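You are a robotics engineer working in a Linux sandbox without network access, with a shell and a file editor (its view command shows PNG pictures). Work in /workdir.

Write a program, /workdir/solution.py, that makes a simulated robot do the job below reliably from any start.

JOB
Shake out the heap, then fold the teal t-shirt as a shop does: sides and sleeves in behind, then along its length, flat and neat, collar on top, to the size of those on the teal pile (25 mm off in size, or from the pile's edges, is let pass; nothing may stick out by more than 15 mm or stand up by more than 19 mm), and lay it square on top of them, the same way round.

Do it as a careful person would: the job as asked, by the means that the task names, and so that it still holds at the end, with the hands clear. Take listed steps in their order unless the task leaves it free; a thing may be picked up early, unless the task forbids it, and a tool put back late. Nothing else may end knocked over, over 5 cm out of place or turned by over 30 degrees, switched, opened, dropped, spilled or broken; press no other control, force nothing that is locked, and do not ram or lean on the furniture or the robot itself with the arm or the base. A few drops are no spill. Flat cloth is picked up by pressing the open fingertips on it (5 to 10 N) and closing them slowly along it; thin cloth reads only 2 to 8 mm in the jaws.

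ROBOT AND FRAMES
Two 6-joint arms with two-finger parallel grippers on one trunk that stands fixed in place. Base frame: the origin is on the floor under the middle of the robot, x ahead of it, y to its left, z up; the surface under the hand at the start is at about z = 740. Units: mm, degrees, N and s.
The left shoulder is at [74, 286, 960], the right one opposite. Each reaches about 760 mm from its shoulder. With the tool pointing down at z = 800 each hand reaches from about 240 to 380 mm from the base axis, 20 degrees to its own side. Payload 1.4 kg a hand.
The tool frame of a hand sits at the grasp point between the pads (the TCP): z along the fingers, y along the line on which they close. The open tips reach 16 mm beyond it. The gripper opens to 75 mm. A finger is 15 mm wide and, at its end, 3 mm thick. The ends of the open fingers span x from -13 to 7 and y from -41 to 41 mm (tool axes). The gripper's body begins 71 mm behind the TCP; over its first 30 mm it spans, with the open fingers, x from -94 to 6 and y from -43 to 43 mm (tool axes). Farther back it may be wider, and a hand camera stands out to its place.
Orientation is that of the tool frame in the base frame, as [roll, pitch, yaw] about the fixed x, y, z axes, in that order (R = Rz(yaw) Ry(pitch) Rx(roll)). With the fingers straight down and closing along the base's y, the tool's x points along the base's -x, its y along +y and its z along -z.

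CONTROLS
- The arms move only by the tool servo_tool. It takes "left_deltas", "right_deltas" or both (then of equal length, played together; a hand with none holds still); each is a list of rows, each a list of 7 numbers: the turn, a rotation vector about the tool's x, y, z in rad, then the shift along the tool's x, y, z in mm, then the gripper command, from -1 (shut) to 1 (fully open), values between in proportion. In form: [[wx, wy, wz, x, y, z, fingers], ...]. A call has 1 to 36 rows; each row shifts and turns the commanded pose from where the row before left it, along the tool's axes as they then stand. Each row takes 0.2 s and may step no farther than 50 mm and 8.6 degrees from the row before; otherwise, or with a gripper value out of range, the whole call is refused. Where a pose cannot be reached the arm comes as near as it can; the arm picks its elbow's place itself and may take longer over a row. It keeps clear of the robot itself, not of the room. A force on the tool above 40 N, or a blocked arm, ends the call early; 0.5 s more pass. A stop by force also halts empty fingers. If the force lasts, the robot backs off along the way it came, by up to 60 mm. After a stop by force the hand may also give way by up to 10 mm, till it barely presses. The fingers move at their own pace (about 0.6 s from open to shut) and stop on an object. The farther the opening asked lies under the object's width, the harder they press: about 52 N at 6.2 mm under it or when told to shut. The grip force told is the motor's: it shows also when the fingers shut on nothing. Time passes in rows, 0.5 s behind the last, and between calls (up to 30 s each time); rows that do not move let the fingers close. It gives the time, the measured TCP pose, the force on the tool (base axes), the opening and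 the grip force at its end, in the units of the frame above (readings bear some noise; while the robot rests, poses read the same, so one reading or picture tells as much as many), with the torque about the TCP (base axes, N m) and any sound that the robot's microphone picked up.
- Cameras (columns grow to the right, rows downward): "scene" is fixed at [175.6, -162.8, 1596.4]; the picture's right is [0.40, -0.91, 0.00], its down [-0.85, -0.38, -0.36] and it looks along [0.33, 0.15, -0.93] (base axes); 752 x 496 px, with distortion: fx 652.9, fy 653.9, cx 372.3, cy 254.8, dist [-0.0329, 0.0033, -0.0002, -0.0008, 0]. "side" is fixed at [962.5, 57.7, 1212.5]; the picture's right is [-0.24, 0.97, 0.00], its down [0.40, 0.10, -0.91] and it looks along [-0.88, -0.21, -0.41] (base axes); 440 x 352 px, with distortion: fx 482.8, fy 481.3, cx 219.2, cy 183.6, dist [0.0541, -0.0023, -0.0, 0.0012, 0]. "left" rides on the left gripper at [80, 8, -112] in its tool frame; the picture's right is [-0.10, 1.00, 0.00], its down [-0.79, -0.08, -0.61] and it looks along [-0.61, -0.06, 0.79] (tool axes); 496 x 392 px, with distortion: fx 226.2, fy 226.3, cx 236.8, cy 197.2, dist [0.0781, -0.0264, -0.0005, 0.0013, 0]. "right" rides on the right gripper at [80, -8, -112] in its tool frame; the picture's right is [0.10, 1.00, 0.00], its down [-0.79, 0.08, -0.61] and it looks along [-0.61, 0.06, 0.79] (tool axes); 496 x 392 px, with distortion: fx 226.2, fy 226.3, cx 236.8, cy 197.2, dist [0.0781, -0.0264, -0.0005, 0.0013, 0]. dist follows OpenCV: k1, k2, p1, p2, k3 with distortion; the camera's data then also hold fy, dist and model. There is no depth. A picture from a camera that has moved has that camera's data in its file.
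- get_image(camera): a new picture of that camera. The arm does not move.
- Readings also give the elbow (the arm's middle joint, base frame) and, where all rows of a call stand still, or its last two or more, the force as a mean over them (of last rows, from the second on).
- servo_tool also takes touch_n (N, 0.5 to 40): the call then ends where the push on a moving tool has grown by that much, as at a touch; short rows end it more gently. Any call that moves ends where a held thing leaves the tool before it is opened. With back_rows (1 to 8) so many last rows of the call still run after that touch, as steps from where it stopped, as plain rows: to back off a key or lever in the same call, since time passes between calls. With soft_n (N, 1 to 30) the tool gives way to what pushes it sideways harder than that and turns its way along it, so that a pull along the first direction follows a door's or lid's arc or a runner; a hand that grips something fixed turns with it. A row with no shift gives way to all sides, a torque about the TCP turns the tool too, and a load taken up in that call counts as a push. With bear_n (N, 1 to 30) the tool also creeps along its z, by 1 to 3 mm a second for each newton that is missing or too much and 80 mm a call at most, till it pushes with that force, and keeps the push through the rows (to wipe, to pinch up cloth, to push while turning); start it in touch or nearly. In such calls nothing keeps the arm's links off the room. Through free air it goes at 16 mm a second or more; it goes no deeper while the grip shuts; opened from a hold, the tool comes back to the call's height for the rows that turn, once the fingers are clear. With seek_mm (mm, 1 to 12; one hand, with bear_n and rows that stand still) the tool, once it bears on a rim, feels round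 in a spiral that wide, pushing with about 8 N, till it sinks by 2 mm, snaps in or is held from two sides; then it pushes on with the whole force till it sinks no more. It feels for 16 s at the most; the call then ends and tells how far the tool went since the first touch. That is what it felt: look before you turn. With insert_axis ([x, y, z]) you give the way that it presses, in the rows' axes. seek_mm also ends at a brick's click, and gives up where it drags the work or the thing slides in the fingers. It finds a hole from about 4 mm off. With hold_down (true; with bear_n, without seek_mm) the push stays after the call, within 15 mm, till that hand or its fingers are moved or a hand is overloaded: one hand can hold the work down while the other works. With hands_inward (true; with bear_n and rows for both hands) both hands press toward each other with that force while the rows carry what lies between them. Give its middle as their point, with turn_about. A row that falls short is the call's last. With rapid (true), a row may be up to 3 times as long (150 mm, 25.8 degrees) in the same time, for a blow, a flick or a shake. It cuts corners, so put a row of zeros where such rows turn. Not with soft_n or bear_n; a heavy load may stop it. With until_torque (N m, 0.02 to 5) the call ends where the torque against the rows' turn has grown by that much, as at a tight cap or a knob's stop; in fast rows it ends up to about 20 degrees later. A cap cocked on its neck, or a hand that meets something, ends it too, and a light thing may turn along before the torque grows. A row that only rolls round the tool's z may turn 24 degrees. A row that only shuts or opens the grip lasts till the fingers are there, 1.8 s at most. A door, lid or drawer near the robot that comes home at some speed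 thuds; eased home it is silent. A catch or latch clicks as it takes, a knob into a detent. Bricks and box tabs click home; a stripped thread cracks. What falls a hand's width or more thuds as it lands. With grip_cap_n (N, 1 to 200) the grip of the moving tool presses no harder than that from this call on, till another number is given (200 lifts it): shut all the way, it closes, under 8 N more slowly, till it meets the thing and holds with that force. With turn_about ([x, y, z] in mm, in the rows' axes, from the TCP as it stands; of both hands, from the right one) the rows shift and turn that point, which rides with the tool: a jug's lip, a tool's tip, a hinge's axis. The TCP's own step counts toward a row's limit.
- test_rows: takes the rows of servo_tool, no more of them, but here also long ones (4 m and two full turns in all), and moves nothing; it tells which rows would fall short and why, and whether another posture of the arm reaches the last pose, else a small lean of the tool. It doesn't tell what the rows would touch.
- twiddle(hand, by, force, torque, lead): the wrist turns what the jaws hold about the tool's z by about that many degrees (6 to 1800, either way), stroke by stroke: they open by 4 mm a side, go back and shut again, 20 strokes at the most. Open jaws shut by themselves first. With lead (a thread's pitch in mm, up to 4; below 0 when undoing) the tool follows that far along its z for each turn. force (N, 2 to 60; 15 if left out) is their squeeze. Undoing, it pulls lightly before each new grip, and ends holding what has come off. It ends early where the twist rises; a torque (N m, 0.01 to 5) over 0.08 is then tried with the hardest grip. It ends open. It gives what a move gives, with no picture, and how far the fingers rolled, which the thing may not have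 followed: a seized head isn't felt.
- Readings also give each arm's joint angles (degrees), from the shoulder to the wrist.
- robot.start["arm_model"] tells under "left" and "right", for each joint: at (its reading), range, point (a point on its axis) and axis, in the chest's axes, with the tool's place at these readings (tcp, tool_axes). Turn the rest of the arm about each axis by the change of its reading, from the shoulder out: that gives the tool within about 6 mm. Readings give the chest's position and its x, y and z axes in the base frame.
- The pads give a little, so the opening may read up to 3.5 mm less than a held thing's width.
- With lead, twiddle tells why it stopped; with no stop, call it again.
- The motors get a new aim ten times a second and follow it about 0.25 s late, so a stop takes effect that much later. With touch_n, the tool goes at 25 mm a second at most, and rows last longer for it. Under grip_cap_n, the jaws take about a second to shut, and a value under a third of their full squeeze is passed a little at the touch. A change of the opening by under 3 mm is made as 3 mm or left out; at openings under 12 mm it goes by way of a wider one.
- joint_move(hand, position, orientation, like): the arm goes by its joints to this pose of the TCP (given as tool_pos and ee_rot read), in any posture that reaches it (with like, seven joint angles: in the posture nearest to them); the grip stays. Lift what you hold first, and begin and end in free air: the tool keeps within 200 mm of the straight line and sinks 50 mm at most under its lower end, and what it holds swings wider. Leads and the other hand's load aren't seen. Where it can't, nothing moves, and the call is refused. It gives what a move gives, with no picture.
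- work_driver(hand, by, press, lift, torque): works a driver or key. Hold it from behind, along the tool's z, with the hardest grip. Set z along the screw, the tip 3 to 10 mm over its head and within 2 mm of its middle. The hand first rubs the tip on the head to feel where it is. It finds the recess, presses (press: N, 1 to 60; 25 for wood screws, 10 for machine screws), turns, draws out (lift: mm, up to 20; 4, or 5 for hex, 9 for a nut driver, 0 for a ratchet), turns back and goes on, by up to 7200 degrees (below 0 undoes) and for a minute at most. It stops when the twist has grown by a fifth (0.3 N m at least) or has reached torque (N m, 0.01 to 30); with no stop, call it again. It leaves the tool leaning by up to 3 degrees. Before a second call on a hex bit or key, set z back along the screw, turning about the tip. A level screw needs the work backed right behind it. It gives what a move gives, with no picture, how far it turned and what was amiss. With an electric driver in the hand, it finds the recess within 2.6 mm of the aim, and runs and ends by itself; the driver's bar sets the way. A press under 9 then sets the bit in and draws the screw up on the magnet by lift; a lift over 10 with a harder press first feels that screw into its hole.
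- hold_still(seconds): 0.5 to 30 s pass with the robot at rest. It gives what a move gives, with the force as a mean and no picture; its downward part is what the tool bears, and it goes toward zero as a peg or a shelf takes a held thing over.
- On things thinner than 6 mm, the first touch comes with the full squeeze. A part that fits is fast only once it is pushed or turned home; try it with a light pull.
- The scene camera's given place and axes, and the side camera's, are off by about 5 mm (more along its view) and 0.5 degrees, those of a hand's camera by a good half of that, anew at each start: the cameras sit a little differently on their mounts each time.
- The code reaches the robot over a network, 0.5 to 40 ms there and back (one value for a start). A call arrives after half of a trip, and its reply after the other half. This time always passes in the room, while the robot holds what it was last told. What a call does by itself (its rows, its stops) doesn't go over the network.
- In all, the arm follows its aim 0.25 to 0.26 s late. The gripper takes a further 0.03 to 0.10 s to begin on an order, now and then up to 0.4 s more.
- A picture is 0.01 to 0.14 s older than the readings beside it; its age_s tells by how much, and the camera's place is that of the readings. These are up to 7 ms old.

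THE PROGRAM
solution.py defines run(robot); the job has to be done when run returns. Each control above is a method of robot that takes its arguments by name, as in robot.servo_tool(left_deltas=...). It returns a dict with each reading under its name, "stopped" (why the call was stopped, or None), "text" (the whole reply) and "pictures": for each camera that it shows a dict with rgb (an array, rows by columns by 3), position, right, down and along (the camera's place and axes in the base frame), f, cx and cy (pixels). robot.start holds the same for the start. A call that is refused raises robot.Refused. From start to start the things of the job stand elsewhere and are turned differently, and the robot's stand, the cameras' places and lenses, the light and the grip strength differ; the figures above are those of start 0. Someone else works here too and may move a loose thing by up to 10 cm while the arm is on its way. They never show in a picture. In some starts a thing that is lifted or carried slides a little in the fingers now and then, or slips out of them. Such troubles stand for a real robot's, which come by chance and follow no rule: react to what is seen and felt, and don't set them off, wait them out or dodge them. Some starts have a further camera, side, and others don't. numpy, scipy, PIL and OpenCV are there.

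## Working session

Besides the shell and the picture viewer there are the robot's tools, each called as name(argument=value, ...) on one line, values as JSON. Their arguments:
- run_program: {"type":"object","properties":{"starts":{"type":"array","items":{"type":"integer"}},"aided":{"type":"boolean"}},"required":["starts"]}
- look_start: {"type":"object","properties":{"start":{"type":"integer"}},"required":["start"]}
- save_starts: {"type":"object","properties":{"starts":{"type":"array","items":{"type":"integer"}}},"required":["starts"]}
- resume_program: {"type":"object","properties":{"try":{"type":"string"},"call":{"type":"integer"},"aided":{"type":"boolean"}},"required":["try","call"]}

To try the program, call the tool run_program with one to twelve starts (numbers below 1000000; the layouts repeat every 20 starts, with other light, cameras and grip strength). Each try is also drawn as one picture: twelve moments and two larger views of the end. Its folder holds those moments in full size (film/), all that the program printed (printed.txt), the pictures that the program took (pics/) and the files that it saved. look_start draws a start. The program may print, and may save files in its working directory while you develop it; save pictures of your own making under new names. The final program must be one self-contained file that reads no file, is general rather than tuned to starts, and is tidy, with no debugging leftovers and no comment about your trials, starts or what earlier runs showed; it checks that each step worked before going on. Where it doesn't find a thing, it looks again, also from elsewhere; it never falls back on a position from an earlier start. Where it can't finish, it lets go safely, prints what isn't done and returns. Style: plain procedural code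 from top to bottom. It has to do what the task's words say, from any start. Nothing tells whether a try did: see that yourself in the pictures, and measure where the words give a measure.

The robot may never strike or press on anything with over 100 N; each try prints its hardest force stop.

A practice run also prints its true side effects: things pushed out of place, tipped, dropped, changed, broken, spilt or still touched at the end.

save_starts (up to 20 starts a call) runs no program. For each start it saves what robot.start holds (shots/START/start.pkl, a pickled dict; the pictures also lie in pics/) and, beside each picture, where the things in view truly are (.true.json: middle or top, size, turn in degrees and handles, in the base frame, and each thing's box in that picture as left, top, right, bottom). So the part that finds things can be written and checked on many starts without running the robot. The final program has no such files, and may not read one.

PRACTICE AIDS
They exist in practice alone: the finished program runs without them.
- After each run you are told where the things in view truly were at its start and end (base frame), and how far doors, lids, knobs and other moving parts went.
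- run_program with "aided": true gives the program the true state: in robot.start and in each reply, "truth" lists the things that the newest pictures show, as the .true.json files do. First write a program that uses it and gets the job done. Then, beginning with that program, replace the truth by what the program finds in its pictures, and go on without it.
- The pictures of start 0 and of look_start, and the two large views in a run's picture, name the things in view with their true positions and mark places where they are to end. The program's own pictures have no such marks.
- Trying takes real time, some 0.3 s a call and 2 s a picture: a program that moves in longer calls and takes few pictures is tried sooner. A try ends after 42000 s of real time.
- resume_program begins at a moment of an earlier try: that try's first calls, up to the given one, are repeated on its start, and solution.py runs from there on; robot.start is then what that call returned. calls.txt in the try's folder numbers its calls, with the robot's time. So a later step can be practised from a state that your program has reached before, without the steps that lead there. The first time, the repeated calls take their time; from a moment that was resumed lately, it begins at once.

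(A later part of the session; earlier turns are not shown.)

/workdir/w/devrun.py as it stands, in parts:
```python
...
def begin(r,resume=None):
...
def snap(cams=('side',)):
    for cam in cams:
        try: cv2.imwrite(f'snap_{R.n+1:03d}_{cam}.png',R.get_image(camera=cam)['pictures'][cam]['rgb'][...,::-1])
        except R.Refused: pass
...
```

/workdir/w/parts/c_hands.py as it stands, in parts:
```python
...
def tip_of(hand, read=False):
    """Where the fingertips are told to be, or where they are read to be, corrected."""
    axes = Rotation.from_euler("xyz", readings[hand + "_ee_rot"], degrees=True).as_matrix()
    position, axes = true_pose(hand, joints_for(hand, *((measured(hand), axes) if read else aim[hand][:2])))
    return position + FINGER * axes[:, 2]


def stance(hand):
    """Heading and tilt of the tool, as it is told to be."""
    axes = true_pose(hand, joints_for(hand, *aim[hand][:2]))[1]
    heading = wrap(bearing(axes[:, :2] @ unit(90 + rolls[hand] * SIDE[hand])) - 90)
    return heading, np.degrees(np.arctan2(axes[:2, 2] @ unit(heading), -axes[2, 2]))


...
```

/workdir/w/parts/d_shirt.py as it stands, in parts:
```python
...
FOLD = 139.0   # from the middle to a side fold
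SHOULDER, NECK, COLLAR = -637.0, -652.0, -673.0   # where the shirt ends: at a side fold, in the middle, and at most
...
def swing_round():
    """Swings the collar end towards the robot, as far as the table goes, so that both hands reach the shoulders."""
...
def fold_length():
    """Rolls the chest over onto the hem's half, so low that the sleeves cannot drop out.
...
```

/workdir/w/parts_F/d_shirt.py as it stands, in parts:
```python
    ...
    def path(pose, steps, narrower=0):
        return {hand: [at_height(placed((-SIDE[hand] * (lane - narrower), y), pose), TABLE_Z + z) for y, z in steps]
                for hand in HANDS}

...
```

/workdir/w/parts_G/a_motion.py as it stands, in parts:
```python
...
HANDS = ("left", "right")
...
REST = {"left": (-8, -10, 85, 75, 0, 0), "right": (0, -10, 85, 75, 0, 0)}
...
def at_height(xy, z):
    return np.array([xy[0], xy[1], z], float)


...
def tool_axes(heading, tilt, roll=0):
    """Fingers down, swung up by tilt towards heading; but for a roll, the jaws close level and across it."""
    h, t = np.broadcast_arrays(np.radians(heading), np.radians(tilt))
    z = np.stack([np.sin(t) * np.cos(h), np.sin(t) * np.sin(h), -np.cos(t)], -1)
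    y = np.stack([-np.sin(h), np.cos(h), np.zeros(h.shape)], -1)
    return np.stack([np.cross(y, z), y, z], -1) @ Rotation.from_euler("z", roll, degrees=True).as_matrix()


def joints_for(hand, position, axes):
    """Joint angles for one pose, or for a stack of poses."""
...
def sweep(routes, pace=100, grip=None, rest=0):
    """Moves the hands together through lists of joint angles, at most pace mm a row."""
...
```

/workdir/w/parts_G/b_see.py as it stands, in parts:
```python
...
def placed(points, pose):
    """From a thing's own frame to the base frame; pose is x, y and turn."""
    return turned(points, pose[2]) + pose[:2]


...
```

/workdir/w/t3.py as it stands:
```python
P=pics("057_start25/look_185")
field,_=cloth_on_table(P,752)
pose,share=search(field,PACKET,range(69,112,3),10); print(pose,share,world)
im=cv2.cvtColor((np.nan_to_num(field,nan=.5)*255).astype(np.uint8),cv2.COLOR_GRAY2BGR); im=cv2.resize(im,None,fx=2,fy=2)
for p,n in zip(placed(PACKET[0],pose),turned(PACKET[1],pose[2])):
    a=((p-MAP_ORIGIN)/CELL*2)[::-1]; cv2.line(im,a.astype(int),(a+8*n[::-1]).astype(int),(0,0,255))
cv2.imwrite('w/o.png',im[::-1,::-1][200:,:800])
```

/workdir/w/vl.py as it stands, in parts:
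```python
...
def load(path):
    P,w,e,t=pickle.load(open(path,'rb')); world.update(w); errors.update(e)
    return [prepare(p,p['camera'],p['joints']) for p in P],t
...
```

```bash
cd /workdir; sed -n 1,270p w/parts/d_shirt.py
```

```text
from c_hands import *
# ---------------------------------------------------------------- finding the shirt

# The shirt's own frame starts in the middle of its hem; x runs across it, and the collar lies towards -y.
HALF_OUTLINE = -np.array([(231, 0), (238, 395), (283, 377), (357, 482), (323, 532), (213, 607),
                          (93, 657), (78, 673), (50, 658), (20, 652)], float)
OUTLINE = np.vstack([HALF_OUTLINE, HALF_OUTLINE[::-1] * (-1, 1), HALF_OUTLINE[:1]])
FOLD = 139.0   # from the middle to a side fold
SHOULDER, NECK, COLLAR = -637.0, -652.0, -673.0   # where the shirt ends: at a side fold, in the middle, and at most


def largest_patch(field):
    labels, count = ndimage.label(ndimage.binary_opening(field > 0.5, iterations=2))
    sizes = np.bincount(labels.ravel())[1:]
    if not count or sizes.max() * CELL ** 2 < 1500:
        raise Trouble("the shirt is not in sight")
    return ndimage.binary_fill_holes(ndimage.binary_dilation(labels == 1 + sizes.argmax(), iterations=3, mask=field > 0.5))


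def cloth_on_table(pictures, z=TABLE_Z + 3):
    """A map that is 1 on the shirt, 0 on the bare table and nan where neither is seen; and the shirt's cells."""
    field = chart(pictures, "cloth", z, past_pile=True)
    shirt = largest_patch(field)
    return np.where(shirt, np.fmax(field, ndimage.binary_erosion(shirt, iterations=2)), field), shirt


def heap_on_table():
    """The cells that the shirt covers in every view, so that its height adds nothing to its outline."""
    pictures = look()
    views = [in_picture(picture, "cloth", MAP_XY, TABLE_Z + 6) for picture in pictures]
    views.append(np.where(np.abs(MAP_XY[..., 1] + 40) < 240,
                          in_picture(take_picture("scene"), "cloth", MAP_XY, TABLE_Z + 6), np.nan))
    return largest_patch(np.where(inside(MAP_XY, world["board"], BOARD_SIZE, -10), 0, np.fmin.reduce(views)))


def outermost_tip(shirt, origin):
    """The shirt's tip that is farthest from origin: where to pinch it, and the way that it points."""
    points = MAP_XY[shirt]
    tip = points[np.linalg.norm(points - origin, axis=1).argmax()]
    direction = bearing(tip - points[np.linalg.norm(points - tip, axis=1) < 60].mean(0))
    tip = points[np.linalg.norm(points - tip, axis=1) < 25].mean(0)
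    return tip, direction


def piece(wanted):
    points, normals = beads(OUTLINE, 8)
    keep = wanted(*points.T)
    return points[keep], normals[keep]


# Pieces of the outline on the side that is nearer to the robot.
HEM_PIECE = piece(lambda x, y: (x < 20) & (y > -220))
SHOULDER_PIECE = piece(lambda x, y: (x < 85) & (y < -590))
TOP_PIECE = piece(lambda x, y: (x < 90) & (y < -300))
# The two ends of the shirt once its sides are folded in.
CHEST_END = tuple(map(np.vstack, zip(piece(lambda x, y: (np.abs(x) < FOLD) & (y < -600)),
                                     beads(np.array([(-FOLD, -450), (-FOLD, SHOULDER)]), 8),
                                     beads(np.array([(FOLD, SHOULDER), (FOLD, -450)]), 8))))
HEM_END = beads(np.array([(FOLD, -170), (FOLD, 0), (-FOLD, 0), (-FOLD, -170)]), 8)
PAST_HEM = 68.0   # how far beyond the hem the shoulders are laid


def fit(field, outline, pose, tolerance=5):
    """Settles a piece of the outline on the map; gives its pose and the share of it that fits."""
    pose, off = settle(field, *outline, pose)
    return pose, np.mean(np.abs(off) < tolerance)


def search(field, outline, turns, tolerance=5):
    poses = best_poses(slopes_of(field, tolerance + 1), *outline, turns)
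    return max((fit(field, outline, pose, tolerance) for pose in poses[:5]), key=lambda found: found[1])


def edge_at(field, pose, start, end, reach=45):
    """How far the cloth's edge lies outside of a line in the frame of pose; outside is on the line's right."""
    points, normals = beads(np.array([start, end], float), 8)
    off = edge_offsets(lambda p: on_map(field, p), placed(points, pose), turned(normals, pose[2]), reach, 0.3)
    if np.isfinite(off).mean() < 0.3:
        raise Trouble("an edge of the shirt is not where it should be")
    return np.nanmedian(off)


def shows_print(pictures, pose):
    chest = placed(np.mgrid[-70:71:5, -530:-420:5].reshape(2, -1).T, pose)
    share = np.mean(on_map(chart(pictures, "teal", TABLE_Z + 3), chest) < 0.4)
    print("print", share)
    return share > 0.08


# ---------------------------------------------------------------- room on the table

def on_table(points, margin):
    return inside(points, world["table"], TABLE_SIZE, margin).all()


def choose_bed():
    """Where the shirt is to lie once its sides are folded: collar to the right, on the table and in reach."""
    return np.array([445.0, max(y for y in range(100, 291, 5) if y == 100 or on_table((790, y), 0)), 0.0])


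def board_places(side, turn):
    """Places on the table to which the board can be pushed from where it belongs, the nearest first."""
    for distance in range(0, 520, 10):
        for slant in sorted(np.linspace(-0.9, 0.9, 9) * SLANT, key=abs):
            pose = np.array([*placed(distance * np.array([slant, side]), world["home"]), turn])
            if on_table(placed(rectangle(*BOARD_SIZE), pose), -70):
                yield pose


def make_room():
    """Slides the board to the right till it is clear of the bed, but still in reach."""
    def effort(pose):
        return reach("right", placed((0, -BOARD_SIZE[1] / 2), pose)).clip(570) + 0.3 * np.linalg.norm(pose - world["home"])

    def room(pose):
        return COLLAR - local(placed(rectangle(*BOARD_SIZE), pose), world["bed"])[:, 1].max()

    goal = min((pose for pose in board_places(-1, world["bed"][2]) if room(pose) > 55), key=effort)
    print("room", goal, reach("right", placed((0, -BOARD_SIZE[1] / 2), goal)))
    move_board(goal, lambda pose: room(pose) > 28)


# ---------------------------------------------------------------- from a heap to a flat shirt

def across(direction, hand, spot):
    """The heading at which the jaws shut along a direction."""
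    outward = bearing(spot - shoulder(hand)[:2]) / 2
    return outward + wrap(2 * (direction + 90 - outward)) / 2


def pinch_tip(hand, shirt, origin):
    spot, direction = outermost_tip(shirt, origin)
    pinch({hand: spot}, {hand: across(direction, hand, spot)})


def raised(hand, height):
    return at_height(tip_of(hand), max(tip_of(hand)[2], TABLE_Z + height))


def hold_up(middle, length, height, roll=0):
    """Raises the cloth between the hands, level and taut; gives its length."""
    carry({hand: [raised(hand, 90), (450, middle + SIDE[hand] * length / 2, TABLE_Z + height)] for hand in HANDS},
          dict.fromkeys(HANDS, 0), 60, 0.3, roll=roll)
    return pull_taut()


def take_heap():
    """Takes the shirt by its outermost tip, with the right hand if that reaches it."""
    shirt = heap_on_table()
    middle = MAP_XY[shirt].mean(0)
    shirt &= np.minimum(reach("left", MAP_XY), reach("right", MAP_XY)) < 680
    shirt &= inside(MAP_XY, world["table"], TABLE_SIZE, 15) & (MAP_XY[..., 0] > 250)
    spot, _ = outermost_tip(shirt, middle)
    pinch_tip("right" if reach("right", spot) < max(650, reach("left", spot)) else "left", shirt, middle)


def hand_over():
    """The left hand trails the shirt to the right, where the right hand takes the same tip."""
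    retire(["right"])
    carry({"left": [raised("left", 160), (420, 170, 1400), (420, 140, 1100), (420, -150, TABLE_Z + 50),
                    (420, -200, TABLE_Z + 15)]}, {"left": -45}, 60, 0.1)
    let_go(["left"])
    retire(["left"])
    pinch_tip("right", heap_on_table(), (420, 370))


def shake_out(middle):
    """Shakes the shirt from the right hand, and takes the trailing corner with the left; gives their distance."""
    for z in (1440, 1180):
        retire(["left"])
        carry({"right": [raised("right", 160), (400, -10, 1300), (360, 10, 1500)]}, {"right": 45}, 60, 0.1)
        shake(["right"], (-60, -110, 0))
        carry({"right": [(380, -70, z), (410, -300, z - 15), (430, -450, z - 190)]}, {"right": -10}, 45, 0.1)
        trail = np.where(MAP_XY[..., 1] > -280, chart(peek("left", (405, -40)), "cloth", TABLE_Z + 3), 0)
        if (trail > 0.5).sum() * CELL ** 2 > 3000:
            pinch_tip("left", largest_patch(trail), (430, -640))
            return hold_up(middle, min(gap(), 630), 550)
    raise Trouble("the shirt does not hang down from the hand")


def lay_away(middle, length, start, far, height):
    """Draws the shirt between the hands away over the table, so that what hangs down lies flat.

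    It starts so high that the lowest tip is under way when it lands, and is not folded under."""
    def first_in_reach(choices, z):
        x = next((x for x in choices if all(awkwardness(hand, np.array([x, lanes[hand], TABLE_Z + z]), 0, 0.3, roll=rolls[hand]) < 8
                                            for hand in HANDS)), choices[-1])
        print("lay", x, z, length)
        return x, TABLE_Z + z

    lanes = {hand: middle + SIDE[hand] * (length + 16) / 2 for hand in HANDS}
    end = np.array(first_in_reach(range(far, 700, -5), height))
    for way in ([first_in_reach(range(270, 450, 10), start)], [end + (-55, 90), end]):
        carry({hand: [(x, lanes[hand], z) for x, z in way] for hand in HANDS}, dict.fromkeys(HANDS, 0), 40, 0.3)
        devrun.snap()


def take_one_side():
    """Regrips till the hands hold a shoulder and the hem's corner on the same side."""
    middle = max(y for y in range(-200, 31, 5) if on_table((740, y + 375), 0))
    for attempt in range(10):
        if "right" not in holding:
            hand_over()
        length = shake_out(middle)
        print("diagonal", length)
        if length < 735:   # not yet a sleeve and the opposite corner
            let_go(["left" if length > 600 and attempt % 3 < 2 else "right"])
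            continue
        shake(HANDS, (-130, 0, 0))
        lay_away(middle, length, 490, 740, 75)
        let_go(["right"])
        pose, share = search(cloth_on_table(peek("right", (400, middle - 90)))[0], TOP_PIECE, range(-63, -26, 3), 14)
        print("sleeve", pose, share)
        if share > 0.55:
            pinch({"right": placed((-208, -598), pose)}, {"right": pose[2]})
            return
    raise Trouble("the shirt would not open")


# ---------------------------------------------------------------- folding

def spread_out():
    """Lays the shirt out by a shoulder and a corner of the hem; the hands roll to take the twist out of it."""
    middle = world["bed"][1] - 305
    length = hold_up(middle, 530, 630, 85)
    print("side", length)
    shake(HANDS, (-130, 0, 0))
    length = pull_taut()
    print("side", length)
    lay_away(middle, length, 620, 820, 100)
    let_go(HANDS)
    retire(HANDS)


def outermost(shirt, pose, way, low, high):
    """The shirt's last point in one direction, within a box; all in the frame of pose."""
    points = local(MAP_XY[shirt], pose)
    points = points[((points > low) & (points < high)).all(1)]
    if not len(points):
        raise Trouble("the shirt does not lie spread out")
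    return points[points @ way > (points @ way).max() - 4].mean(0)


def turn_over(spots, turn):
    """Lifts the shirt by the near fold line, so that this side drops behind it, and lays it down the other way up."""
    pinch(spots, {hand: turn - 90 * SIDE[hand] for hand in HANDS}, 0.35, 2, 25, ["left"])
    middle = world["bed"][1] + SHOULDER / 2
    lay_away(middle, hold_up(middle, gap(), 560, -65), 535, 795, 45)
    let_go(HANDS, 35)
    retire(HANDS)


def fold_second_side(field, hem, top, cuff):
    """Turns the near side and its sleeve over like a page, about a line that is parallel to the first fold."""
    far = [placed((FOLD + edge_at(field, frame, (FOLD, y - 60), (FOLD, y + 60), 60), y), frame)
           for frame, y in ((hem, -100), (top, -500))]
    strip = moved(np.array([*far[0], bearing(far[0] - far[1]) - 90]), (-FOLD - 9, 100))   # the fold's height hides 9 mm
    print("strip", strip, local(far[0], hem), local(far[1], top))
    pinch({"left": placed((-232, -16), hem), "right": placed(cuff + (10, -20), top)}, {"left": hem[2] - 90, "right": top[2] + 100}, 0.1)
    world["strip"] = strip - (0, 0, np.degrees(max(0, placed((0, -500), strip)[0] - 660) / 500))
    arcs = {}
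    for hand in HANDS:
        radius, y = local(tip_of(hand, read=True)[:2], strip) + (FOLD, 4 * SIDE[hand])
        arcs[hand] = [at_height(placed((radius * unit(angle)[0] - FOLD, y), world["strip"]),
                                TABLE_Z + 8 + angle / 15 - 0.88 * radius * unit(angle)[1]) for angle in range(0, 181, 30)]
    carry({hand: arc[:1] for hand, arc in arcs.items()}, pace=20)
    carry({hand: arc[1:] for hand, arc in arcs.items()}, {"left": strip[2] - 90, "right": strip[2] + 55}, 35)
    holding.clear()
    shift(dict.fromkeys(HANDS, (0, 0, 0)), grip=0.2)
    carry({"left": [tip_of("left") + (45, 0, 0)], "right": [tip_of("right") + (25, 0, 12)]}, pace=20, firmness=0.3)
```

```bash
cd /workdir; sed -n 270,490p w/parts/d_shirt.py; cat w/mk.py; cat w/parts/devrun.py w/devrun.py 2>/dev/null; cat w/ft.py; cat /tmp/t2.py; cat /tmp/t.py
```

```text
    carry({"left": [tip_of("left") + (45, 0, 0)], "right": [tip_of("right") + (25, 0, 12)]}, pace=20, firmness=0.3)
    let_go(HANDS)
    retire(HANDS)
    look()


def fold_sides():
    """Turning the shirt over from its back onto its face folds one side in; it is turned till that has come out flat."""
    ready = False
    for _ in range(8):
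        pictures = look()
        field, shirt = cloth_on_table(pictures)
        (hem, hem_share), (top, top_share) = (search(field, outline, range(-21, 22, 3)) for outline in (HEM_PIECE, SHOULDER_PIECE))
        print("inspect", hem, hem_share, top, top_share)
        flat = min(hem_share, top_share) > 0.6 and np.linalg.norm(placed((0, SHOULDER), top) - placed((0, SHOULDER), hem)) < 90
        if not flat:
            raise Trouble("the shirt does not lie flat")
        edge = outermost(shirt, hem, (0, 1), (-FOLD - 40, -100), (-FOLD - 25, 50))[1]
        spots = placed((-FOLD - 8, edge - 22), hem), placed((-FOLD - 12, SHOULDER + 22), top)
        face_up = shows_print(pictures, top)
        cuff = outermost(shirt, top, (-1, 0), (-450, -560), (0, -420))
        print("flat", flat, "cuff", cuff)
        if ready and flat and not face_up and cuff[0] < -330:
            return fold_second_side(field, hem, top, cuff)
        turn_over(dict(zip(HANDS, spots)), top[2])
        ready = flat and face_up
    raise Trouble("the shirt would not lie flat")


def side_edges(field, pose, y):
    """Where the two side folds are, around y in the frame of pose."""
    return (-FOLD - edge_at(field, pose, (-FOLD, y + 30), (-FOLD, y - 30)),
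            FOLD + edge_at(field, pose, (FOLD, y - 30), (FOLD, y + 30)))


def near_edge(y):
    """Where the table begins, at this distance to the side."""
    return next(x for x in range(100, 600) if on_table((x, y), 0))


def swing_round():
    """Swings the collar end towards the robot, as far as the table goes, so that both hands reach the shoulders."""
    poses = [world["strip"]]
    while len(poses) < 20:
        pose = pivoted(poses[-1], (0, -160), poses[-1][2] - 4)
        corner = placed((-FOLD, SHOULDER), pose)
        if corner[0] < 238 or not on_table(corner, 0):
            break
        poses.append(pose)
    print("swing", poses[-1])
    slide("right", (-105, -500), poses, 30, -0.2)


def centred(field, pose, stations):
    """A pose set midway between the side folds, as they lie at two places along the shirt."""
    low, high = (placed((np.mean(side_edges(field, pose, y)), y), pose) for y in stations)
    return moved(np.array([*high, wrap(bearing(low - high) - 90)]), (0, -stations[1]))


def find_end(field, outline, turns, stations):
    """The shirt's pose as one end of it shows it, once its sides are folded in."""
    pose, share = search(field, outline, turns, 8)
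    print("end", pose, share)
    if share < 0.55:
        raise Trouble("the sides are not folded in neatly")
    return centred(field, pose, stations)


def fold_length():
    """Rolls the chest over onto the hem's half, so low that the sleeves cannot drop out.

    The arms are too short for one stroke: between strokes they press down and draw the whole shirt nearer."""
    def tip(hand, pose, y, z):
        return at_height(placed((-SIDE[hand] * (lane + 10 * (z < 0)), y), pose), TABLE_Z + z)   # pressing hands close in

    def headings(pose):
        return {hand: pose[2] + 90 - 90 * SIDE[hand] for hand in HANDS}

    def go(*steps):
        carry({hand: [tip(hand, *step) for step in steps] for hand in HANDS}, headings(steps[-1][0]), 28, lean=27)
        devrun.snap(("side", "scene"))

    def middle():
        return np.mean([tip_of(hand, read=True)[:2] for hand in HANDS], axis=0)

    def farthest(pose):
        for y in np.arange(-25, SHOULDER + 200, -10):
            if all(awkwardness(hand, tip(hand, pose, y, -4), headings(pose)[hand], lean=27) < 9 for hand in HANDS):
                break
        return y

    def draw(poses, y):
        go((poses[0], y, 0))
        held = local(middle(), poses[0])
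        go(*[(pose, y, -4) for pose in poses[1:]])
        ease_off(HANDS)
        return moved(np.array([*middle(), poses[-1][2]]), -held)

    field, _ = cloth_on_table(look(), TABLE_Z + 5)
    chest = find_end(field, CHEST_END, range(-78, -23, 3), (-450, -590))
    hem = find_end(field, HEM_END, range(-66, -11, 3), (-50, -230))
    lane = np.ptp(side_edges(field, chest, -590)) / 2 - 14
    ends = {hand: SHOULDER - edge_at(field, chest, (-SIDE[hand] * (lane - 6) - 8, SHOULDER), (-SIDE[hand] * (lane - 6) + 8, SHOULDER))
            for hand in HANDS}
    print("lane", lane, ends, chest, hem, np.ptp(side_edges(field, hem, -50)))
    pinch({hand: tip(hand, chest, ends[hand] + 2, 0)[:2] for hand in HANDS}, headings(chest), 0.2, 3, 27)
    y = farthest(hem)
    go((chest, SHOULDER + 25, 30), (chest, SHOULDER + 65, 52), (chest, SHOULDER + 130, 52), (hem, y, 54))
    pivot = (0, -110)
    drawn = moved(hem, (0, (placed(pivot, hem)[0] - pivot[1] + (SHOULDER + y) / 2 - 215) / unit(hem[2])[1]))
    hem = draw([hem] + [pivoted(drawn, pivot, turn) for turn in np.linspace(hem[2], -94, 7)], y)
    picture = take_picture("scene")
    devrun.keep([picture])
    print("stroke", y, drawn, hem)
    hem, share = search(in_picture(picture, "cloth", MAP_XY, TABLE_Z + 8), HEM_END, range(-111, -50, 3), 10)
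    print("hem", hem, share, bearing(hem[:2] - middle()) - 90)
    hem[2] = bearing(hem[:2] - middle()) - 90
    y = farthest(hem)
    go((hem, local(middle(), hem)[1] + 10, 48), (hem, y, 56))
    hem = draw([hem, moved(hem, (0, y - PAST_HEM - 25))], y)
    print("stroke", y, hem)
    go((hem, y - 10, 70), (hem, PAST_HEM - 24, 120), (hem, PAST_HEM - 8, 70), (hem, PAST_HEM, 25))
    let_go(HANDS)
    retire(HANDS)


def find_packet(pictures):
    """The folded shirt's pose, in the middle of its crease and with x towards the collar; its size; the crease's skew."""
    field, shirt = cloth_on_table(pictures, TABLE_Z + 10)
    points = MAP_XY[shirt]
    turn = min(range(50, 131), key=lambda turn: np.ptp(turned(points, -turn), axis=0).prod())
    pose = centred(field, np.array([*points.mean(0), turn]), (110, -110))
    left, right = (170 + edge_at(field, pose, (x + 35, 170), (x - 35, 170)) for x in (75, -75))
    crease = (left + right) / 2
    size = crease - local(points, pose)[:, 1].min(), np.ptp(side_edges(field, pose, crease - 40))
    print("packet", moved(pose, (0, crease)) - (0, 0, 90), size, np.ptp(local(points, pose), axis=0), bearing((150, left - right)))
    return moved(pose, (0, crease)) - (0, 0, 90), size, bearing((150, left - right))


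def scoop(packet, width):
    """Slips a finger of each hand under the folded shirt, from the sides and near the crease, and grips it there.

    Gives where each hand holds it, in its own frame, and at what height that hand felt the table."""
    spots = {hand: placed((35, SIDE[hand] * (width / 2 + 12)), packet) for hand in HANDS}
    hover(spots, {hand: packet[2] - 60 * SIDE[hand] for hand in HANDS}, 0.2, 0.5, 63, 90, 40)
    shift(dict.fromkeys(HANDS, (0, 0, -37)), rows=3)
    grips = {hand: np.array([35, SIDE[hand] * width / 2, TABLE_Z - 16 + (measured(hand) - aim[hand][0])[2]]) for hand in HANDS}
    steer(grips, packet, [(0, 12, 17), (2, -16, 17)], pace=10)
    for hand in HANDS:   # a finger that has jammed on the table is raised a little
        grips[hand][2] += 5 * (np.linalg.norm(measured(hand) - aim[hand][0]) > 20)
    steer(grips, packet, [(2, -16, 17), (5, -44, 17)], pace=10)
    shift(dict.fromkeys(HANDS, (0, 0, 0)), grip=-1)
    holding.update(HANDS)
    for hand in HANDS:
        grips[hand][:2] = local(tip_of(hand, read=True)[:2], packet) + (-6, 14 * SIDE[hand])
    print("grips", grips)
    return grips


def steer(grips, pose, steps, pace=25, heading=60, lean=63):
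    """Moves the hands to their grips on a folded shirt at this pose, and by steps ahead, outward and up from there."""
    paths = {hand: [grips[hand] + np.multiply(step, (1, SIDE[hand], 1)) for step in steps] for hand in HANDS}
    carry({hand: [at_height(placed(point[:2], pose), point[2]) for point in path] for hand, path in paths.items()},
          {hand: pose[2] - heading * SIDE[hand] for hand in HANDS}, pace, 0.5, lean=lean, roll=90)
    devrun.snap(("side", "scene"))


def release(grips, pose, height, heading=60, lean=63):
    """Opens the hands and draws the lower fingers out from under the folded shirt."""
    holding.clear()
    shift(dict.fromkeys(HANDS, (0, 0, 0)), grip=-0.2)
    steer(grips, pose, [(-8, 55, height + 8), (-8, 70, height + 60)], 20, heading, lean)
    steer(grips, np.array([380, pose[1], 0]), [(0, 90, 280)], 60, heading, 30)
    retire(HANDS)


def push_away():
    """Slides the folded shirt to the back of the table, so that the board fits in before it."""
    packet, (_, width), world["skew"] = find_packet(look())
    if abs(packet[1]) > 15 or abs(packet[2]) > 4:
        centre = placed((175, 0), packet)
        lever = np.clip(125 ** 2 * np.radians(packet[2]) * centre[1] / (centre[1] ** 2 + 100), -100, 100)
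        slide("left", (175 + lever, 0), np.linspace(packet, (max(centre[0] - 175, 280), 0, 0), 3), 0, 1)
        packet, (_, width), _ = find_packet(look())
    grips = scoop(packet, width)
    goal = np.array([min(625, near_edge(0) + TABLE_SIZE[0] - 360), 0, 0])
    steer(grips, packet, [(0, 0, 6)], 12)
    steer(grips, goal, [(0, 0, 6)])
    release(grips, goal, 0)


def bring_board():
    pictures = look()
    find_board(pictures)
    goal = moved(find_packet(pictures)[0] * (1, 1, 0), (-BOARD_SIZE[0] / 2 - 20, -4))
    move_board(goal)


def stack():
    """Draws the folded shirt up onto the pile, crease first."""
    pictures = look()
    find_board(pictures)
    packet, (_, width), skew = find_packet(pictures)
    packet[2] += skew - world["skew"]   # any bend that the push has left comes out when it is drawn
    end = moved(world["board"], (-PILE_SIZE[0] / 2 - 6, 4)) + (0, 0, 1)
    grips = scoop(packet, width)
    steer(grips, packet, [(0, 0, 40), (-10, 2, 85)], 20)
    steer(grips, end, [(330, 2, 85), (170, 2, 75)])
    steer(grips, end, [(0, 2, 75), (0, 2, 62)], 25, 70, 30)
    release(grips, end, 56, 70, 30)


def put_board_back():
    move_board(world["home"])
"""mk.py try call 'code' | - : driver that resumes (and runs the whole job when begun at a start)"""
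import sys,glob,textwrap
t,n,code=sys.argv[1:4]
if code=='-': code=sys.stdin.read()
st=max((f for f in glob.glob(f'/workdir/runs/{t}/st/*.pkl') if int(f.split('/')[-1][:-4])<=int(n)),key=lambda f:int(f.split('/')[-1][:-4]))
open('/workdir/solution.py','w').write(f'''import sys; sys.path.insert(0,'/workdir/w')
import devrun; from devrun import mark, snap
from d_shirt import *
import d_shirt as d, traceback
def scan1(): devrun.scan((430,10))
def scan2(): devrun.scan(world['board'][:2]+(30,0),base=787); snap(('scene',)); devrun.judge()
ALL=[make_room, take_heap, take_one_side, spread_out, fold_sides, swing_round, fold_length, scan1, push_away, bring_board, stack, scan2, put_board_back]
def steps(*fs):
    for f in fs: f(); mark(f.__name__)
def rest(f): steps(*ALL[ALL.index(f):])
def run(r):
    try:
        if r.start['time_s']<0.5:
            devrun.begin(r); find_bearings(); world['home']=world['board']; world['bed']=choose_bed(); print(world['bed']); mark('cal')
            return steps(*ALL)
        R=devrun.begin(r,'{st}'); R.n={n}
{textwrap.indent(code,' '*8)}
    except Exception: traceback.print_exc(file=sys.stdout)
''')
import sys,os,pickle,time,traceback,glob
sys.path.insert(0,'/workdir/w'); sys.path.insert(0,'/workdir/w/parts')
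import numpy as np, devlog, importlib
import a_motion as c
np.set_printoptions(precision=1,suppress=True,linewidth=200,legacy='1.25')
MODS=[importlib.import_module(os.path.basename(f)[:-3]) for f in sorted(glob.glob('/workdir/w/parts/?_*.py'))]
def setall(name,v):
    for m in MODS:
        if hasattr(m,name): setattr(m,name,v)
from b_see import *
KEEP=('rgb','position','right','down','along','f','fy','cx','cy','dist','camera','joints')
R=None
def begin(r,resume=None):
    global R
    MODS[2].devrun=MODS[3].devrun=sys.modules[__name__]; devlog.quiet(); R=devlog.Tap(r,c); setall('robot',R); readings.update(r.start)
    os.makedirs('st',exist_ok=True); R.hook=lambda:dump(f'st/{R.n}.pkl')
    look0=MODS[1].look
    def look(*a,**k):
        P=look0(*a,**k)
        pickle.dump(([{k:p[k] for k in KEEP} for p in P],dict(world),dict(errors),dict(R.truth)),open(f'look_{R.n:03d}.pkl','wb'))
        print('LOOK',R.n); R.T(); return P
    setall('look',look)
    peek0=MODS[2].peek
    def peek(*a,**k):
        P=peek0(*a,**k)
        pickle.dump(([{k:p[k] for k in KEEP} for p in P],dict(world),dict(errors),dict(R.truth)),open(f'look_{R.n:03d}.pkl','wb'))
        print('PEEK',R.n); R.T(); return P
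    setall('peek',peek)
    cal0=MODS[1].calibrate
    def calibrate(high,low):
        pickle.dump(([{k:p[k] for k in KEEP} for p in high],[{k:p[k] for k in KEEP} for p in low],dict(R.truth)),open('cal.pkl','wb')); cal0(high,low)
        b=R.truth.get('shirt board'); print('CAL',world,errors,b and world['board']-[*b['centre'][:2],b['yaw']+90])
    setall('calibrate',calibrate)
    if resume:
        S=pickle.load(open(resume,'rb')); aim.update(S['aim']); world.update(S['world']); errors.update(S['errors']); holding.update(S['holding']); rolls.update(S.get('rolls',{})); R.n=S['n']; R.truth.update(S['truth']); readings.update(S['readings'])
        return R
    for h in HANDS: aim[h]=[None,None,1.0]; adopt_measured(h)
    sweep({h:[joints_for(h,at_height(aim[h][0],max(aim[h][0][2],1000)),aim[h][1]),REST[h]] for h in HANDS},grip=-1)
    return R
def mark(tag):
    print('MARK',tag,R.n,time.strftime('%H:%M:%S')); R.T(); b=R.truth.get('shirt board')
    if b: print('    board',b['centre'],b['yaw']+90,world.get('board'))
    dump(f'st/{R.n}.pkl'); sys.stdout.flush()
def dump(f):
    pickle.dump(dict(aim=aim,world=world,errors=errors,holding=holding,rolls=rolls,n=R.n,truth=R.truth,readings={k:v for k,v in readings.items() if k not in('pictures','truth')}),open(f,'wb'))
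def snap(cams=('side',)):
    for cam in cams:
        try: cv2.imwrite(f'snap_{R.n+1:03d}_{cam}.png',R.get_image(camera=cam)['pictures'][cam]['rgb'][...,::-1])
        except R.Refused: pass
def keep(P):
    pickle.dump(([{k:p[k] for k in KEEP} for p in P],dict(world),dict(errors),dict(R.truth)),open(f'look_{R.n:03d}.pkl','wb')); print('PEEK',R.n); R.T()
def scan(c,hand='left',base=740,xs=(-110,0,110),ys=(-70,70)):
    ch=MODS[2]; P=[]
    for i,y in enumerate(ys):
        for x in xs[::1-2*(i%2)]:
            j,cost=ch.options(hand,np.array([c[0]+x+30,c[1]+y,base+150.]),0,3,lean=-20)
            sweep({hand:[j[np.unravel_index(cost.argmin(),cost.shape)]]},grip=-1,rest=1); P.append(take_picture(hand))
    ch.retire([hand]); keep(P)
def judge():
    t,p=R.truth.get('teal t-shirt'),R.truth.get('pile')
    pose=np.array([*p['centre'][:2],p['yaw']+90]); f=lambda q:np.r_[local(q[:2],pose),q[2]-787].round().astype(int).tolist()
    print('JUDGE corners',[f(q) for q in t['corners']],'neck',f(t['neck']),'middle',f(t['centre']),'top',t['top_z']-787,'own',[f(q) for q in t['own_corners']],'pile in board',local(pose[:2],world['board']),pose[2]-world['board'][2])
"""ft.py state 'code': run code on the fake robot"""
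import sys,pickle,types; sys.path[:0]=['/workdir/w','/workdir/w/parts']
import fake, devrun
from d_shirt import *
import d_shirt as d
def setup(st):
    global r
    S=pickle.load(open(f'/workdir/runs/{st}.pkl','rb')); world.update(S['world']); errors.update(S['errors'])
    r=fake.Fake(); devrun.setall('robot',r); readings.update(r.start); devrun.MODS[2].devrun=d.devrun=types.SimpleNamespace(snap=lambda *a:print({h:(tip_of(h),joints_for(h,*aim[h][:2])) for h in HANDS}))
    for h in HANDS: aim[h]=[None,None,1.0]; adopt_measured(h)
def pics(f):
    P,W,E,T=pickle.load(open(f'/workdir/runs/{f}.pkl','rb')); return [prepare(p,p['camera'],p['joints']) for p in P]
if __name__=='__main__': setup(sys.argv[1]); exec(sys.argv[2])
d.devrun.keep=lambda *a:0; d.devrun.snap=lambda *a:print('   ',*[(tip_of(h),np.array(stance(h))) for h in HANDS])
def synth(pose):
    poly=np.array([(-FOLD,0),(-FOLD,SHOULDER),(-93,-657),(-78,-673),(-50,-658),(50,-658),(78,-673),(93,-657),(FOLD,SHOULDER),(FOLD,0)])
    f=np.zeros(MAP_XY.shape[:2],np.float32); cv2.fillPoly(f,[((placed(poly,pose)-MAP_ORIGIN)/CELL)[:,::-1].round().astype(np.int32)],1); return cv2.GaussianBlur(f,(0,0),1)
seq=[pics("067_start46/look_101"),pics("064_start25/look_119"),None,None]
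d.look=lambda *a:seq.pop(0)
lg=d.let_go
def let(*a): lg(*a); print('let go'); d.devrun.snap()
d.let_go=let
pi=d.pinch
def pin(*a): pi(*a); print('pinch'); d.devrun.snap()
d.pinch=pin
fold_sides()
world['strip'][1]=world['bed'][1]
sl=d.slide
def sli(h,s,poses,*a): sl(h,s,poses,*a); world['x']=poses[-1]
d.slide=sli
swing_round()
d.cloth_on_table=lambda *a:(synth(world['x']),0)
d.take_picture=lambda c:0
d.in_picture=lambda *a:synth(np.array([715,world['bed'][1]-190,-78.]))
fold_length(); print(r.t)
d.devrun.keep=lambda *a:0; d.devrun.snap=lambda *a:0
seq=[pics("063_start25/look_117"),pics("064_start25/look_098"),pics("064_start25/look_119"),None,pics("064_start25/look_150"),pics("058_start25/look_185"),pics("064_start25/look_265")]
d.look=lambda *a:seq.pop(0)
d.take_picture=lambda c:pics("057_start25/look_159")[0]
holding.update(HANDS); spread_out()
fold_sides(); swing_round(); fold_length(); push_away(); stack()
devrun.take_picture=lambda *a:0; devrun.keep=lambda *a:0; devrun.scan((430,10)); devrun.scan(world['board'][:2]+(30,0),base=787); print(r.t)
```

```bash
cd /workdir; cat > /tmp/t2.py <<'E'
d.devrun.keep=lambda *a:0; d.devrun.snap=lambda *a:print('   ',*[(tip_of(h),np.array(stance(h))) for h in HANDS])
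def synth(pose):
    poly=np.array([(-FOLD,0),(-FOLD,SHOULDER),(-93,-657),(-78,-673),(-50,-658),(50,-658),(78,-673),(93,-657),(FOLD,SHOULDER),(FOLD,0)])
    f=np.zeros(MAP_XY.shape[:2],np.float32); cv2.fillPoly(f,[((placed(poly,pose)-MAP_ORIGIN)/CELL)[:,::-1].round().astype(np.int32)],1); return cv2.GaussianBlur(f,(0,0),1)
d.look=lambda *a:None
lg=d.let_go
def let(*a): lg(*a); print('let go'); d.devrun.snap()
d.let_go=let
pi=d.pinch
def pin(*a): pi(*a); print('pinch'); d.devrun.snap()
d.pinch=pin
print(world)
world['strip']=np.array([690,world['bed'][1],-4.])
sl=d.slide
def sli(h,s,poses,*a): sl(h,s,poses,*a); world['x']=poses[-1]
d.slide=sli
swing_round()
d.cloth_on_table=lambda *a:(synth(world['x']),0)
d.take_picture=lambda c:0
d.in_picture=lambda *a:synth(np.array([715,world['bed'][1]-190,-78.]))
fold_length(); print(r.t)
E
for s in 067_start46/st/94 066_start40/st/92 066_start53/st/105; do echo == $s; python3 w/ft.py $s "$(cat /tmp/t2.py)"; done
```

```text
== 067_start46/st/94
{'table': array([ 600.6, -312.6,    1.8]), 'board': array([ 386.8, -592.4,    1.9]), 'home': array([ 431.7, -492.5,    3.5]), 'bed': array([445., 290.,   0.])}
swing [790.  245.5 -44. ]
end [789.  243.9 -44. ] 1.0
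end [790.5 247.1 -43.9] 1.0
lane 126.5 {'left': -643.5, 'right': -645.5} [786.9 246.  -43.7] [790.5 247.1 -43.9] 280.0
pinch
    (array([ 252.2, -130.5,  714.8]), array([-68.7,  12. ])) (array([ 433.8, -306.5,  722.3]), array([111.3,  15. ]))
    (array([425.5,  50. , 794. ]), array([-43.9,  27. ])) (array([ 607.9, -125.3,  794. ]), array([81.1, 39. ]))
    (array([425.5,  50. , 740. ]), array([-43.9,  27. ])) (array([ 607.9, -125.3,  740. ]), array([86.1, 42. ]))
    (array([346.2, 226.9, 736. ]), array([-94.,  27.])) (array([327.2, -45.5, 736. ]), array([86., 27.]))
stroke -395.0 [697.2 150.1 -43.9] [730.7  63.1 -94. ]
hem [716.  100.8 -77.6] 1.0 -88.4719148749191
    (array([667.6, 226.1, 796. ]), array([-63.5,  45. ])) (array([674.4, -26.9, 796. ]), array([61.5, 54. ]))
    (array([667.6, 226.1, 740. ]), array([-63.5,  42. ])) (array([674.4, -26.9, 740. ]), array([41.5, 45. ]))
    (array([529.4, 232.4, 736. ]), array([-83.5,  27. ])) (array([536.7, -40.5, 736. ]), array([86.5, 30. ]))
stroke -45.0 [578.   97.1 -88.5]
    (array([642.7, 225.4, 765. ]), array([-68.5,  36. ])) (array([649.4, -27.5, 765. ]), array([66.5, 48. ]))
let go
    (array([642.7, 225.4, 940. ]), array([-63.5,  51. ])) (array([649.4, -27.5, 940. ]), array([61.5, 57. ]))
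41.10000000000001
== 066_start40/st/92
{'table': array([ 553.5, -422.2,  -14.6]), 'board': array([ 339.3, -639.5,   -9.4]), 'home': array([ 361. , -516.7,  -13.8]), 'bed': array([445., 235.,   0.])}
swing [790.  190.5 -44. ]
end [789.  188.9 -44. ] 1.0
end [790.5 192.1 -43.9] 1.0
lane 126.5 {'left': -643.5, 'right': -645.5} [786.9 191.  -43.7] [790.5 192.1 -43.9] 280.0
pinch
    (array([ 252.3, -185.7,  717. ]), array([-58.7,  12. ])) (array([ 433.8, -361.6,  721.8]), array([106.3,  12. ]))
    (array([418.6, -12.2, 794. ]), array([-43.9,  27. ])) (array([ 601. , -187.6,  794. ]), array([131.1,  -6. ]))
    (array([418.6, -12.2, 740. ]), array([-43.9,  27. ])) (array([ 601. , -187.6,  740. ]), array([131.1,  -3. ]))
    (array([341.2, 177.7, 736. ]), array([-94.,  27.])) (array([322.2, -94.6, 736. ]), array([81., 27.]))
stroke -405.0 [702.2 100.3 -43.9] [735.7  13.3 -94. ]
hem [716.   45.8 -77.6] 1.0 -89.37079580877541
    (array([679.6, 171.9, 796. ]), array([-59.4,  48. ])) (array([682.4, -81.1, 796. ]), array([60.6, 54. ]))
    (array([679.6, 171.9, 740. ]), array([-54.4,  45. ])) (array([682.4, -81.1, 740. ]), array([45.6, 45. ]))
    (array([551.5, 180.5, 736. ]), array([-84.4,  30. ])) (array([554.5, -92.5, 736. ]), array([80.6, 30. ]))
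stroke -35.0 [588.   44.4 -89.4]
    (array([654.6, 171.6, 765. ]), array([-64.4,  42. ])) (array([657.4, -81.3, 765. ]), array([65.6, 48. ]))
let go
    (array([654.6, 171.6, 940. ]), array([-59.4,  54. ])) (array([657.4, -81.3, 940. ]), array([60.6, 57. ]))
40.1
== 066_start53/st/105
{'table': array([ 642.1, -191.5,    9.9]), 'board': array([ 526.2, -582.2,    8.6]), 'home': array([ 574.6, -344.8,   16.7]), 'bed': array([445., 290.,   0.])}
swing [790.  245.5 -44. ]
end [789.  243.9 -44. ] 1.0
end [790.5 247.1 -43.9] 1.0
lane 126.5 {'left': -643.5, 'right': -645.5} [786.9 246.  -43.7] [790.5 247.1 -43.9] 280.0
pinch
    (array([ 252.3, -130.7,  718.7]), array([-58.7,  21. ])) (array([ 433.1, -306.5,  721.1]), array([111.3,  15. ]))
    (array([418.6,  42.8, 794. ]), array([-43.9,  27. ])) (array([ 601. , -132.6,  794. ]), array([86.1, 42. ]))
    (array([418.6,  42.8, 740. ]), array([-43.9,  27. ])) (array([ 601. , -132.6,  740. ]), array([86.1, 36. ]))
    (array([341.2, 232.7, 736. ]), array([-94.,  27.])) (array([322.2, -39.6, 736. ]), array([86., 27.]))
stroke -405.0 [702.2 155.3 -43.9] [735.7  68.3 -94. ]
hem [716.  100.8 -77.6] 1.0 -89.37079581709624
    (array([669.6, 226.8, 796. ]), array([-59.4,  48. ])) (array([672.4, -26.2, 796. ]), array([60.6, 54. ]))
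    (array([669.6, 226.8, 740. ]), array([-59.4,  45. ])) (array([672.4, -26.2, 740. ]), array([45.6, 45. ]))
    (array([531.5, 235.3, 736. ]), array([-84.4,  30. ])) (array([534.5, -37.7, 736. ]), array([85.6, 30. ]))
stroke -45.0 [578.   99.3 -89.4]
    (array([644.6, 226.5, 765. ]), array([-64.4,  42. ])) (array([647.4, -26.5, 765. ]), array([65.6, 48. ]))
let go
    (array([644.6, 226.5, 940. ]), array([-59.4,  54. ])) (array([647.4, -26.5, 940. ]), array([65.6, 60. ]))
40.7
```

```bash
cd /workdir; cat w/devlog.py; cat w/ed.py; cat w/sl.sh w/ms.sh; cat w/fake.py | head -50
```

```text
import time,sys,os,numpy as np,json
class Tap:
    """logs every call of the robot"""
    def __init__(s,robot,core):
        s.r=robot; s.core=core; s.start=robot.start; s.Refused=robot.Refused; s.n=0; s.truth={}; s.note(robot.start); s.picn=0; s.hook=None
    def note(s,r):
        for t in r.get('truth',[]) or []:
            k=t['name']
            if k.startswith('folded'): k='pile' if t['centre'][2]>768 else 'pile2'
            s.truth[k]=t
    def T(s):
        t=s.truth.get('teal t-shirt')
        if t: print('    T',[[int(v) for v in c] for c in t['own_corners']],'neck',[int(v) for v in t['neck']],'open',t['lies_open'],'top',t['top_z'])
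    def __getattr__(s,name):
        f=getattr(s.r,name)
        def call(**k):
            t0=time.time(); r=f(**k); s.note(r)
            if name!='test_rows': s.n+=1
            if 'time_s' in r and name not in('get_image','test_rows'):
                n=len(k.get('left_deltas') or k.get('right_deltas') or [])
                o=f"#{s.n} {time.time()-t0:.0f}r {r['time_s']}s {n}{'R' if k.get('rapid') else ''} {r['stopped'] or ''}"
                for h in ('left','right'):
                    if h+'_deltas' in k or name!='servo_tool':
                        p=np.array(r[h+'_tool_pos']); g=lambda v:','.join('%.0f'%x for x in v)
                        o+=f" |{h[0]} {g(p)} e{g(p-s.core.aim[h][0])} F{g(r[h+'_contact_force'])} w{r[h+'_grip_width']}"
                for l in r['text'].split('\n'):
                    if 'out of reach' in l or 'leant' in l or 'sound' in l or 'heard' in l: o+='\n   !! '+l[:250]
                print(o)
                if s.core.holding and n>1: s.T()
                sys.stdout.flush()
                if s.hook: s.hook()
            return r
        return call
def startno(): return int(os.getcwd().split('start')[-1].split('_')[0])
def quiet(): sys.stdout=open('log.txt','w')
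import re
def sub(f,a,b,n=1):
    s=open(f).read(); assert s.count(a)>=1,(f,a); open(f,'w').write(s.replace(a,b) if n==0 else s.replace(a,b,n))
def fn(f,name,text):
    s=open(f).read(); m=re.search(r'^def %s\(.*?(\n\n\n|\Z)'%name,s,flags=re.S|re.M); assert m,(f,name)
    open(f,'w').write(s[:m.start()]+(text.strip('\n')+('\n\n\n' if m.end()<len(s) else '\n') if text else '')+s[m.end():])
A,B,C,D=['/workdir/w/parts/'+n+'.py' for n in('a_motion','b_see','c_hands','d_shirt')]
cat /workdir/runs/$1*/log.txt | grep -v "^ *[~^]*$\|^    board\|^MARK" | cut -c1-170 | awk '/^    T/{if($0==last)next; last=$0} {print}'
for d in /workdir/runs/$1*; do echo "== $d"; grep -v '^#\|^    T\|^LOOK\|^PEEK\|^CAL\|^    board\|^ *[~^]*$' $d/log.txt | cut -c1-200; done
"""a robot that just follows, to catch errors in the code"""
import sys,pickle,os; sys.path.insert(0,'/workdir/w'); sys.path.insert(0,'/workdir/w/parts')
from a_motion import *
import a_motion as c
class Fake:
    class Refused(Exception): pass
    def __init__(s,length=640):
        s.p={h:list(pose_for(h,REST[h]))+[1.] for h in HANDS}; s.t=0; s.start=s.rd(); s.L=length
    def rd(s):
        r={'stopped':None,'text':'','time_s':round(s.t,1)}
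        P={h:s.p[h][0].copy() for h in HANDS}
        if len(holding)==2:
            d=P['left']-P['right']; n=np.linalg.norm(d)
            if n>s.L: P['left']-=d/n*(n-s.L)/2; P['right']+=d/n*(n-s.L)/2
        for h in HANDS:
            r[h+'_tool_pos']=P[h]; r[h+'_ee_rot']=Rotation.from_matrix(s.p[h][1]).as_euler('xyz',degrees=True); r[h+'_grip_width']=max(3.0,37.5*(s.p[h][2]+1)); r[h+'_contact_force']=[0,0,max(0,755-P[h][2])*.3]
        return r
    def servo_tool(s,rapid=False,**k):
        for h in HANDS:
            for row in k.get(h+'_deltas',[]):
                assert np.linalg.norm(row[3:6])<(150 if rapid else 50) and np.degrees(np.linalg.norm(row[:3]))<(25.8 if rapid else 8.6),row
                p,A,g=s.p[h]; s.p[h]=[p+A@row[3:6],A@Rotation.from_rotvec(row[:3]).as_matrix(),row[6]]
                q=joints_for(h,*s.p[h][:2]); assert np.linalg.norm(pose_for(h,q)[0]-s.p[h][0])<.5 and (q>JOINT_LOW-4).all() and (q<JOINT_HIGH+4).all(),(h,q)
        s.t+=.5+.2*len(k.get('left_deltas') or k.get('right_deltas')); return s.rd()
```

```bash
cd /workdir; sed -e 's/^d.devrun.keep=lambda \*a:0; d.devrun.snap=.*/REC=[]; d.devrun.keep=lambda *a:0; d.devrun.snap=lambda *a:REC.append({h:(tip_of(h),stance(h)) for h in HANDS})/' /tmp/t2.py > /tmp/t3.py; echo "pickle.dump(REC,open('/tmp/rec_'+sys.argv[1][4:11]+'.pkl','wb'))" >> /tmp/t3.py
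for s in 067_start46/st/94 066_start40/st/92; do python3 w/ft.py $s "$(cat /tmp/t3.py)" >/dev/null; done; cp /tmp/rec_*.pkl w/
cat > solution.py <<'E'
import sys; sys.path.insert(0,'/workdir/w')
import devrun,pickle; from d_shirt import *
def run(r):
    R=devrun.begin(r)
    for n in ('46','40'):
        for rec in pickle.load(open(f'/workdir/w/rec_start{n}.pkl','rb'))[:5]:
            print(rec)
            try: sweep({h:[joints_for(h,at_height(t,860),tool_axes(*s))] for h,(t,s) in rec.items()},60)
            except Trouble as e: print(e)
        sweep({h:[REST[h]] for h in HANDS})
E
```

```text
(no output)
```

run_program(starts=[46], aided=true)

```text
start 46: the program ran to its end; ended at 24 s after 13 calls; force stops 0; side effects: none; picture: runs/068_start46/film.png
truly, at the start (base frame, mm): teal t-shirt middle [518.0, -56.0, 784.0], its own corners (two of the hem, then the upper outer ends) [[507.0, 37.0, 744.0], [537.0, -67.0, 742.0], [390.0, 19.0, 752.0], [576.0, 14.0, 741.0]], the middle of its top edge [491.0, -167.0, 745.0], 12% lying open; smoked cupboard door middle [-99.0, 448.0, 1228.0], turned to 0.0 degrees (shut 0.0, open 110.0)
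truly, at the end (base frame, mm): teal t-shirt middle [505.0, -48.0, 781.0], its own corners (two of the hem, then the upper outer ends) [[507.0, 37.0, 743.0], [538.0, -67.0, 742.0], [387.0, 19.0, 752.0], [576.0, 15.0, 741.0]], the middle of its top edge [490.0, -168.0, 745.0], 12% lying open; folded teal t-shirt middle [426.0, -487.0, 777.0], turned -85.0 degrees; shirt board middle [435.0, -491.0, 744.0], turned -86.0 degrees
truly, parts that move: smoked cupboard door turns from 0 (shut) to 110 (open) degrees: 0 at the start, 0 to 0 on the way, 0 at the end
```

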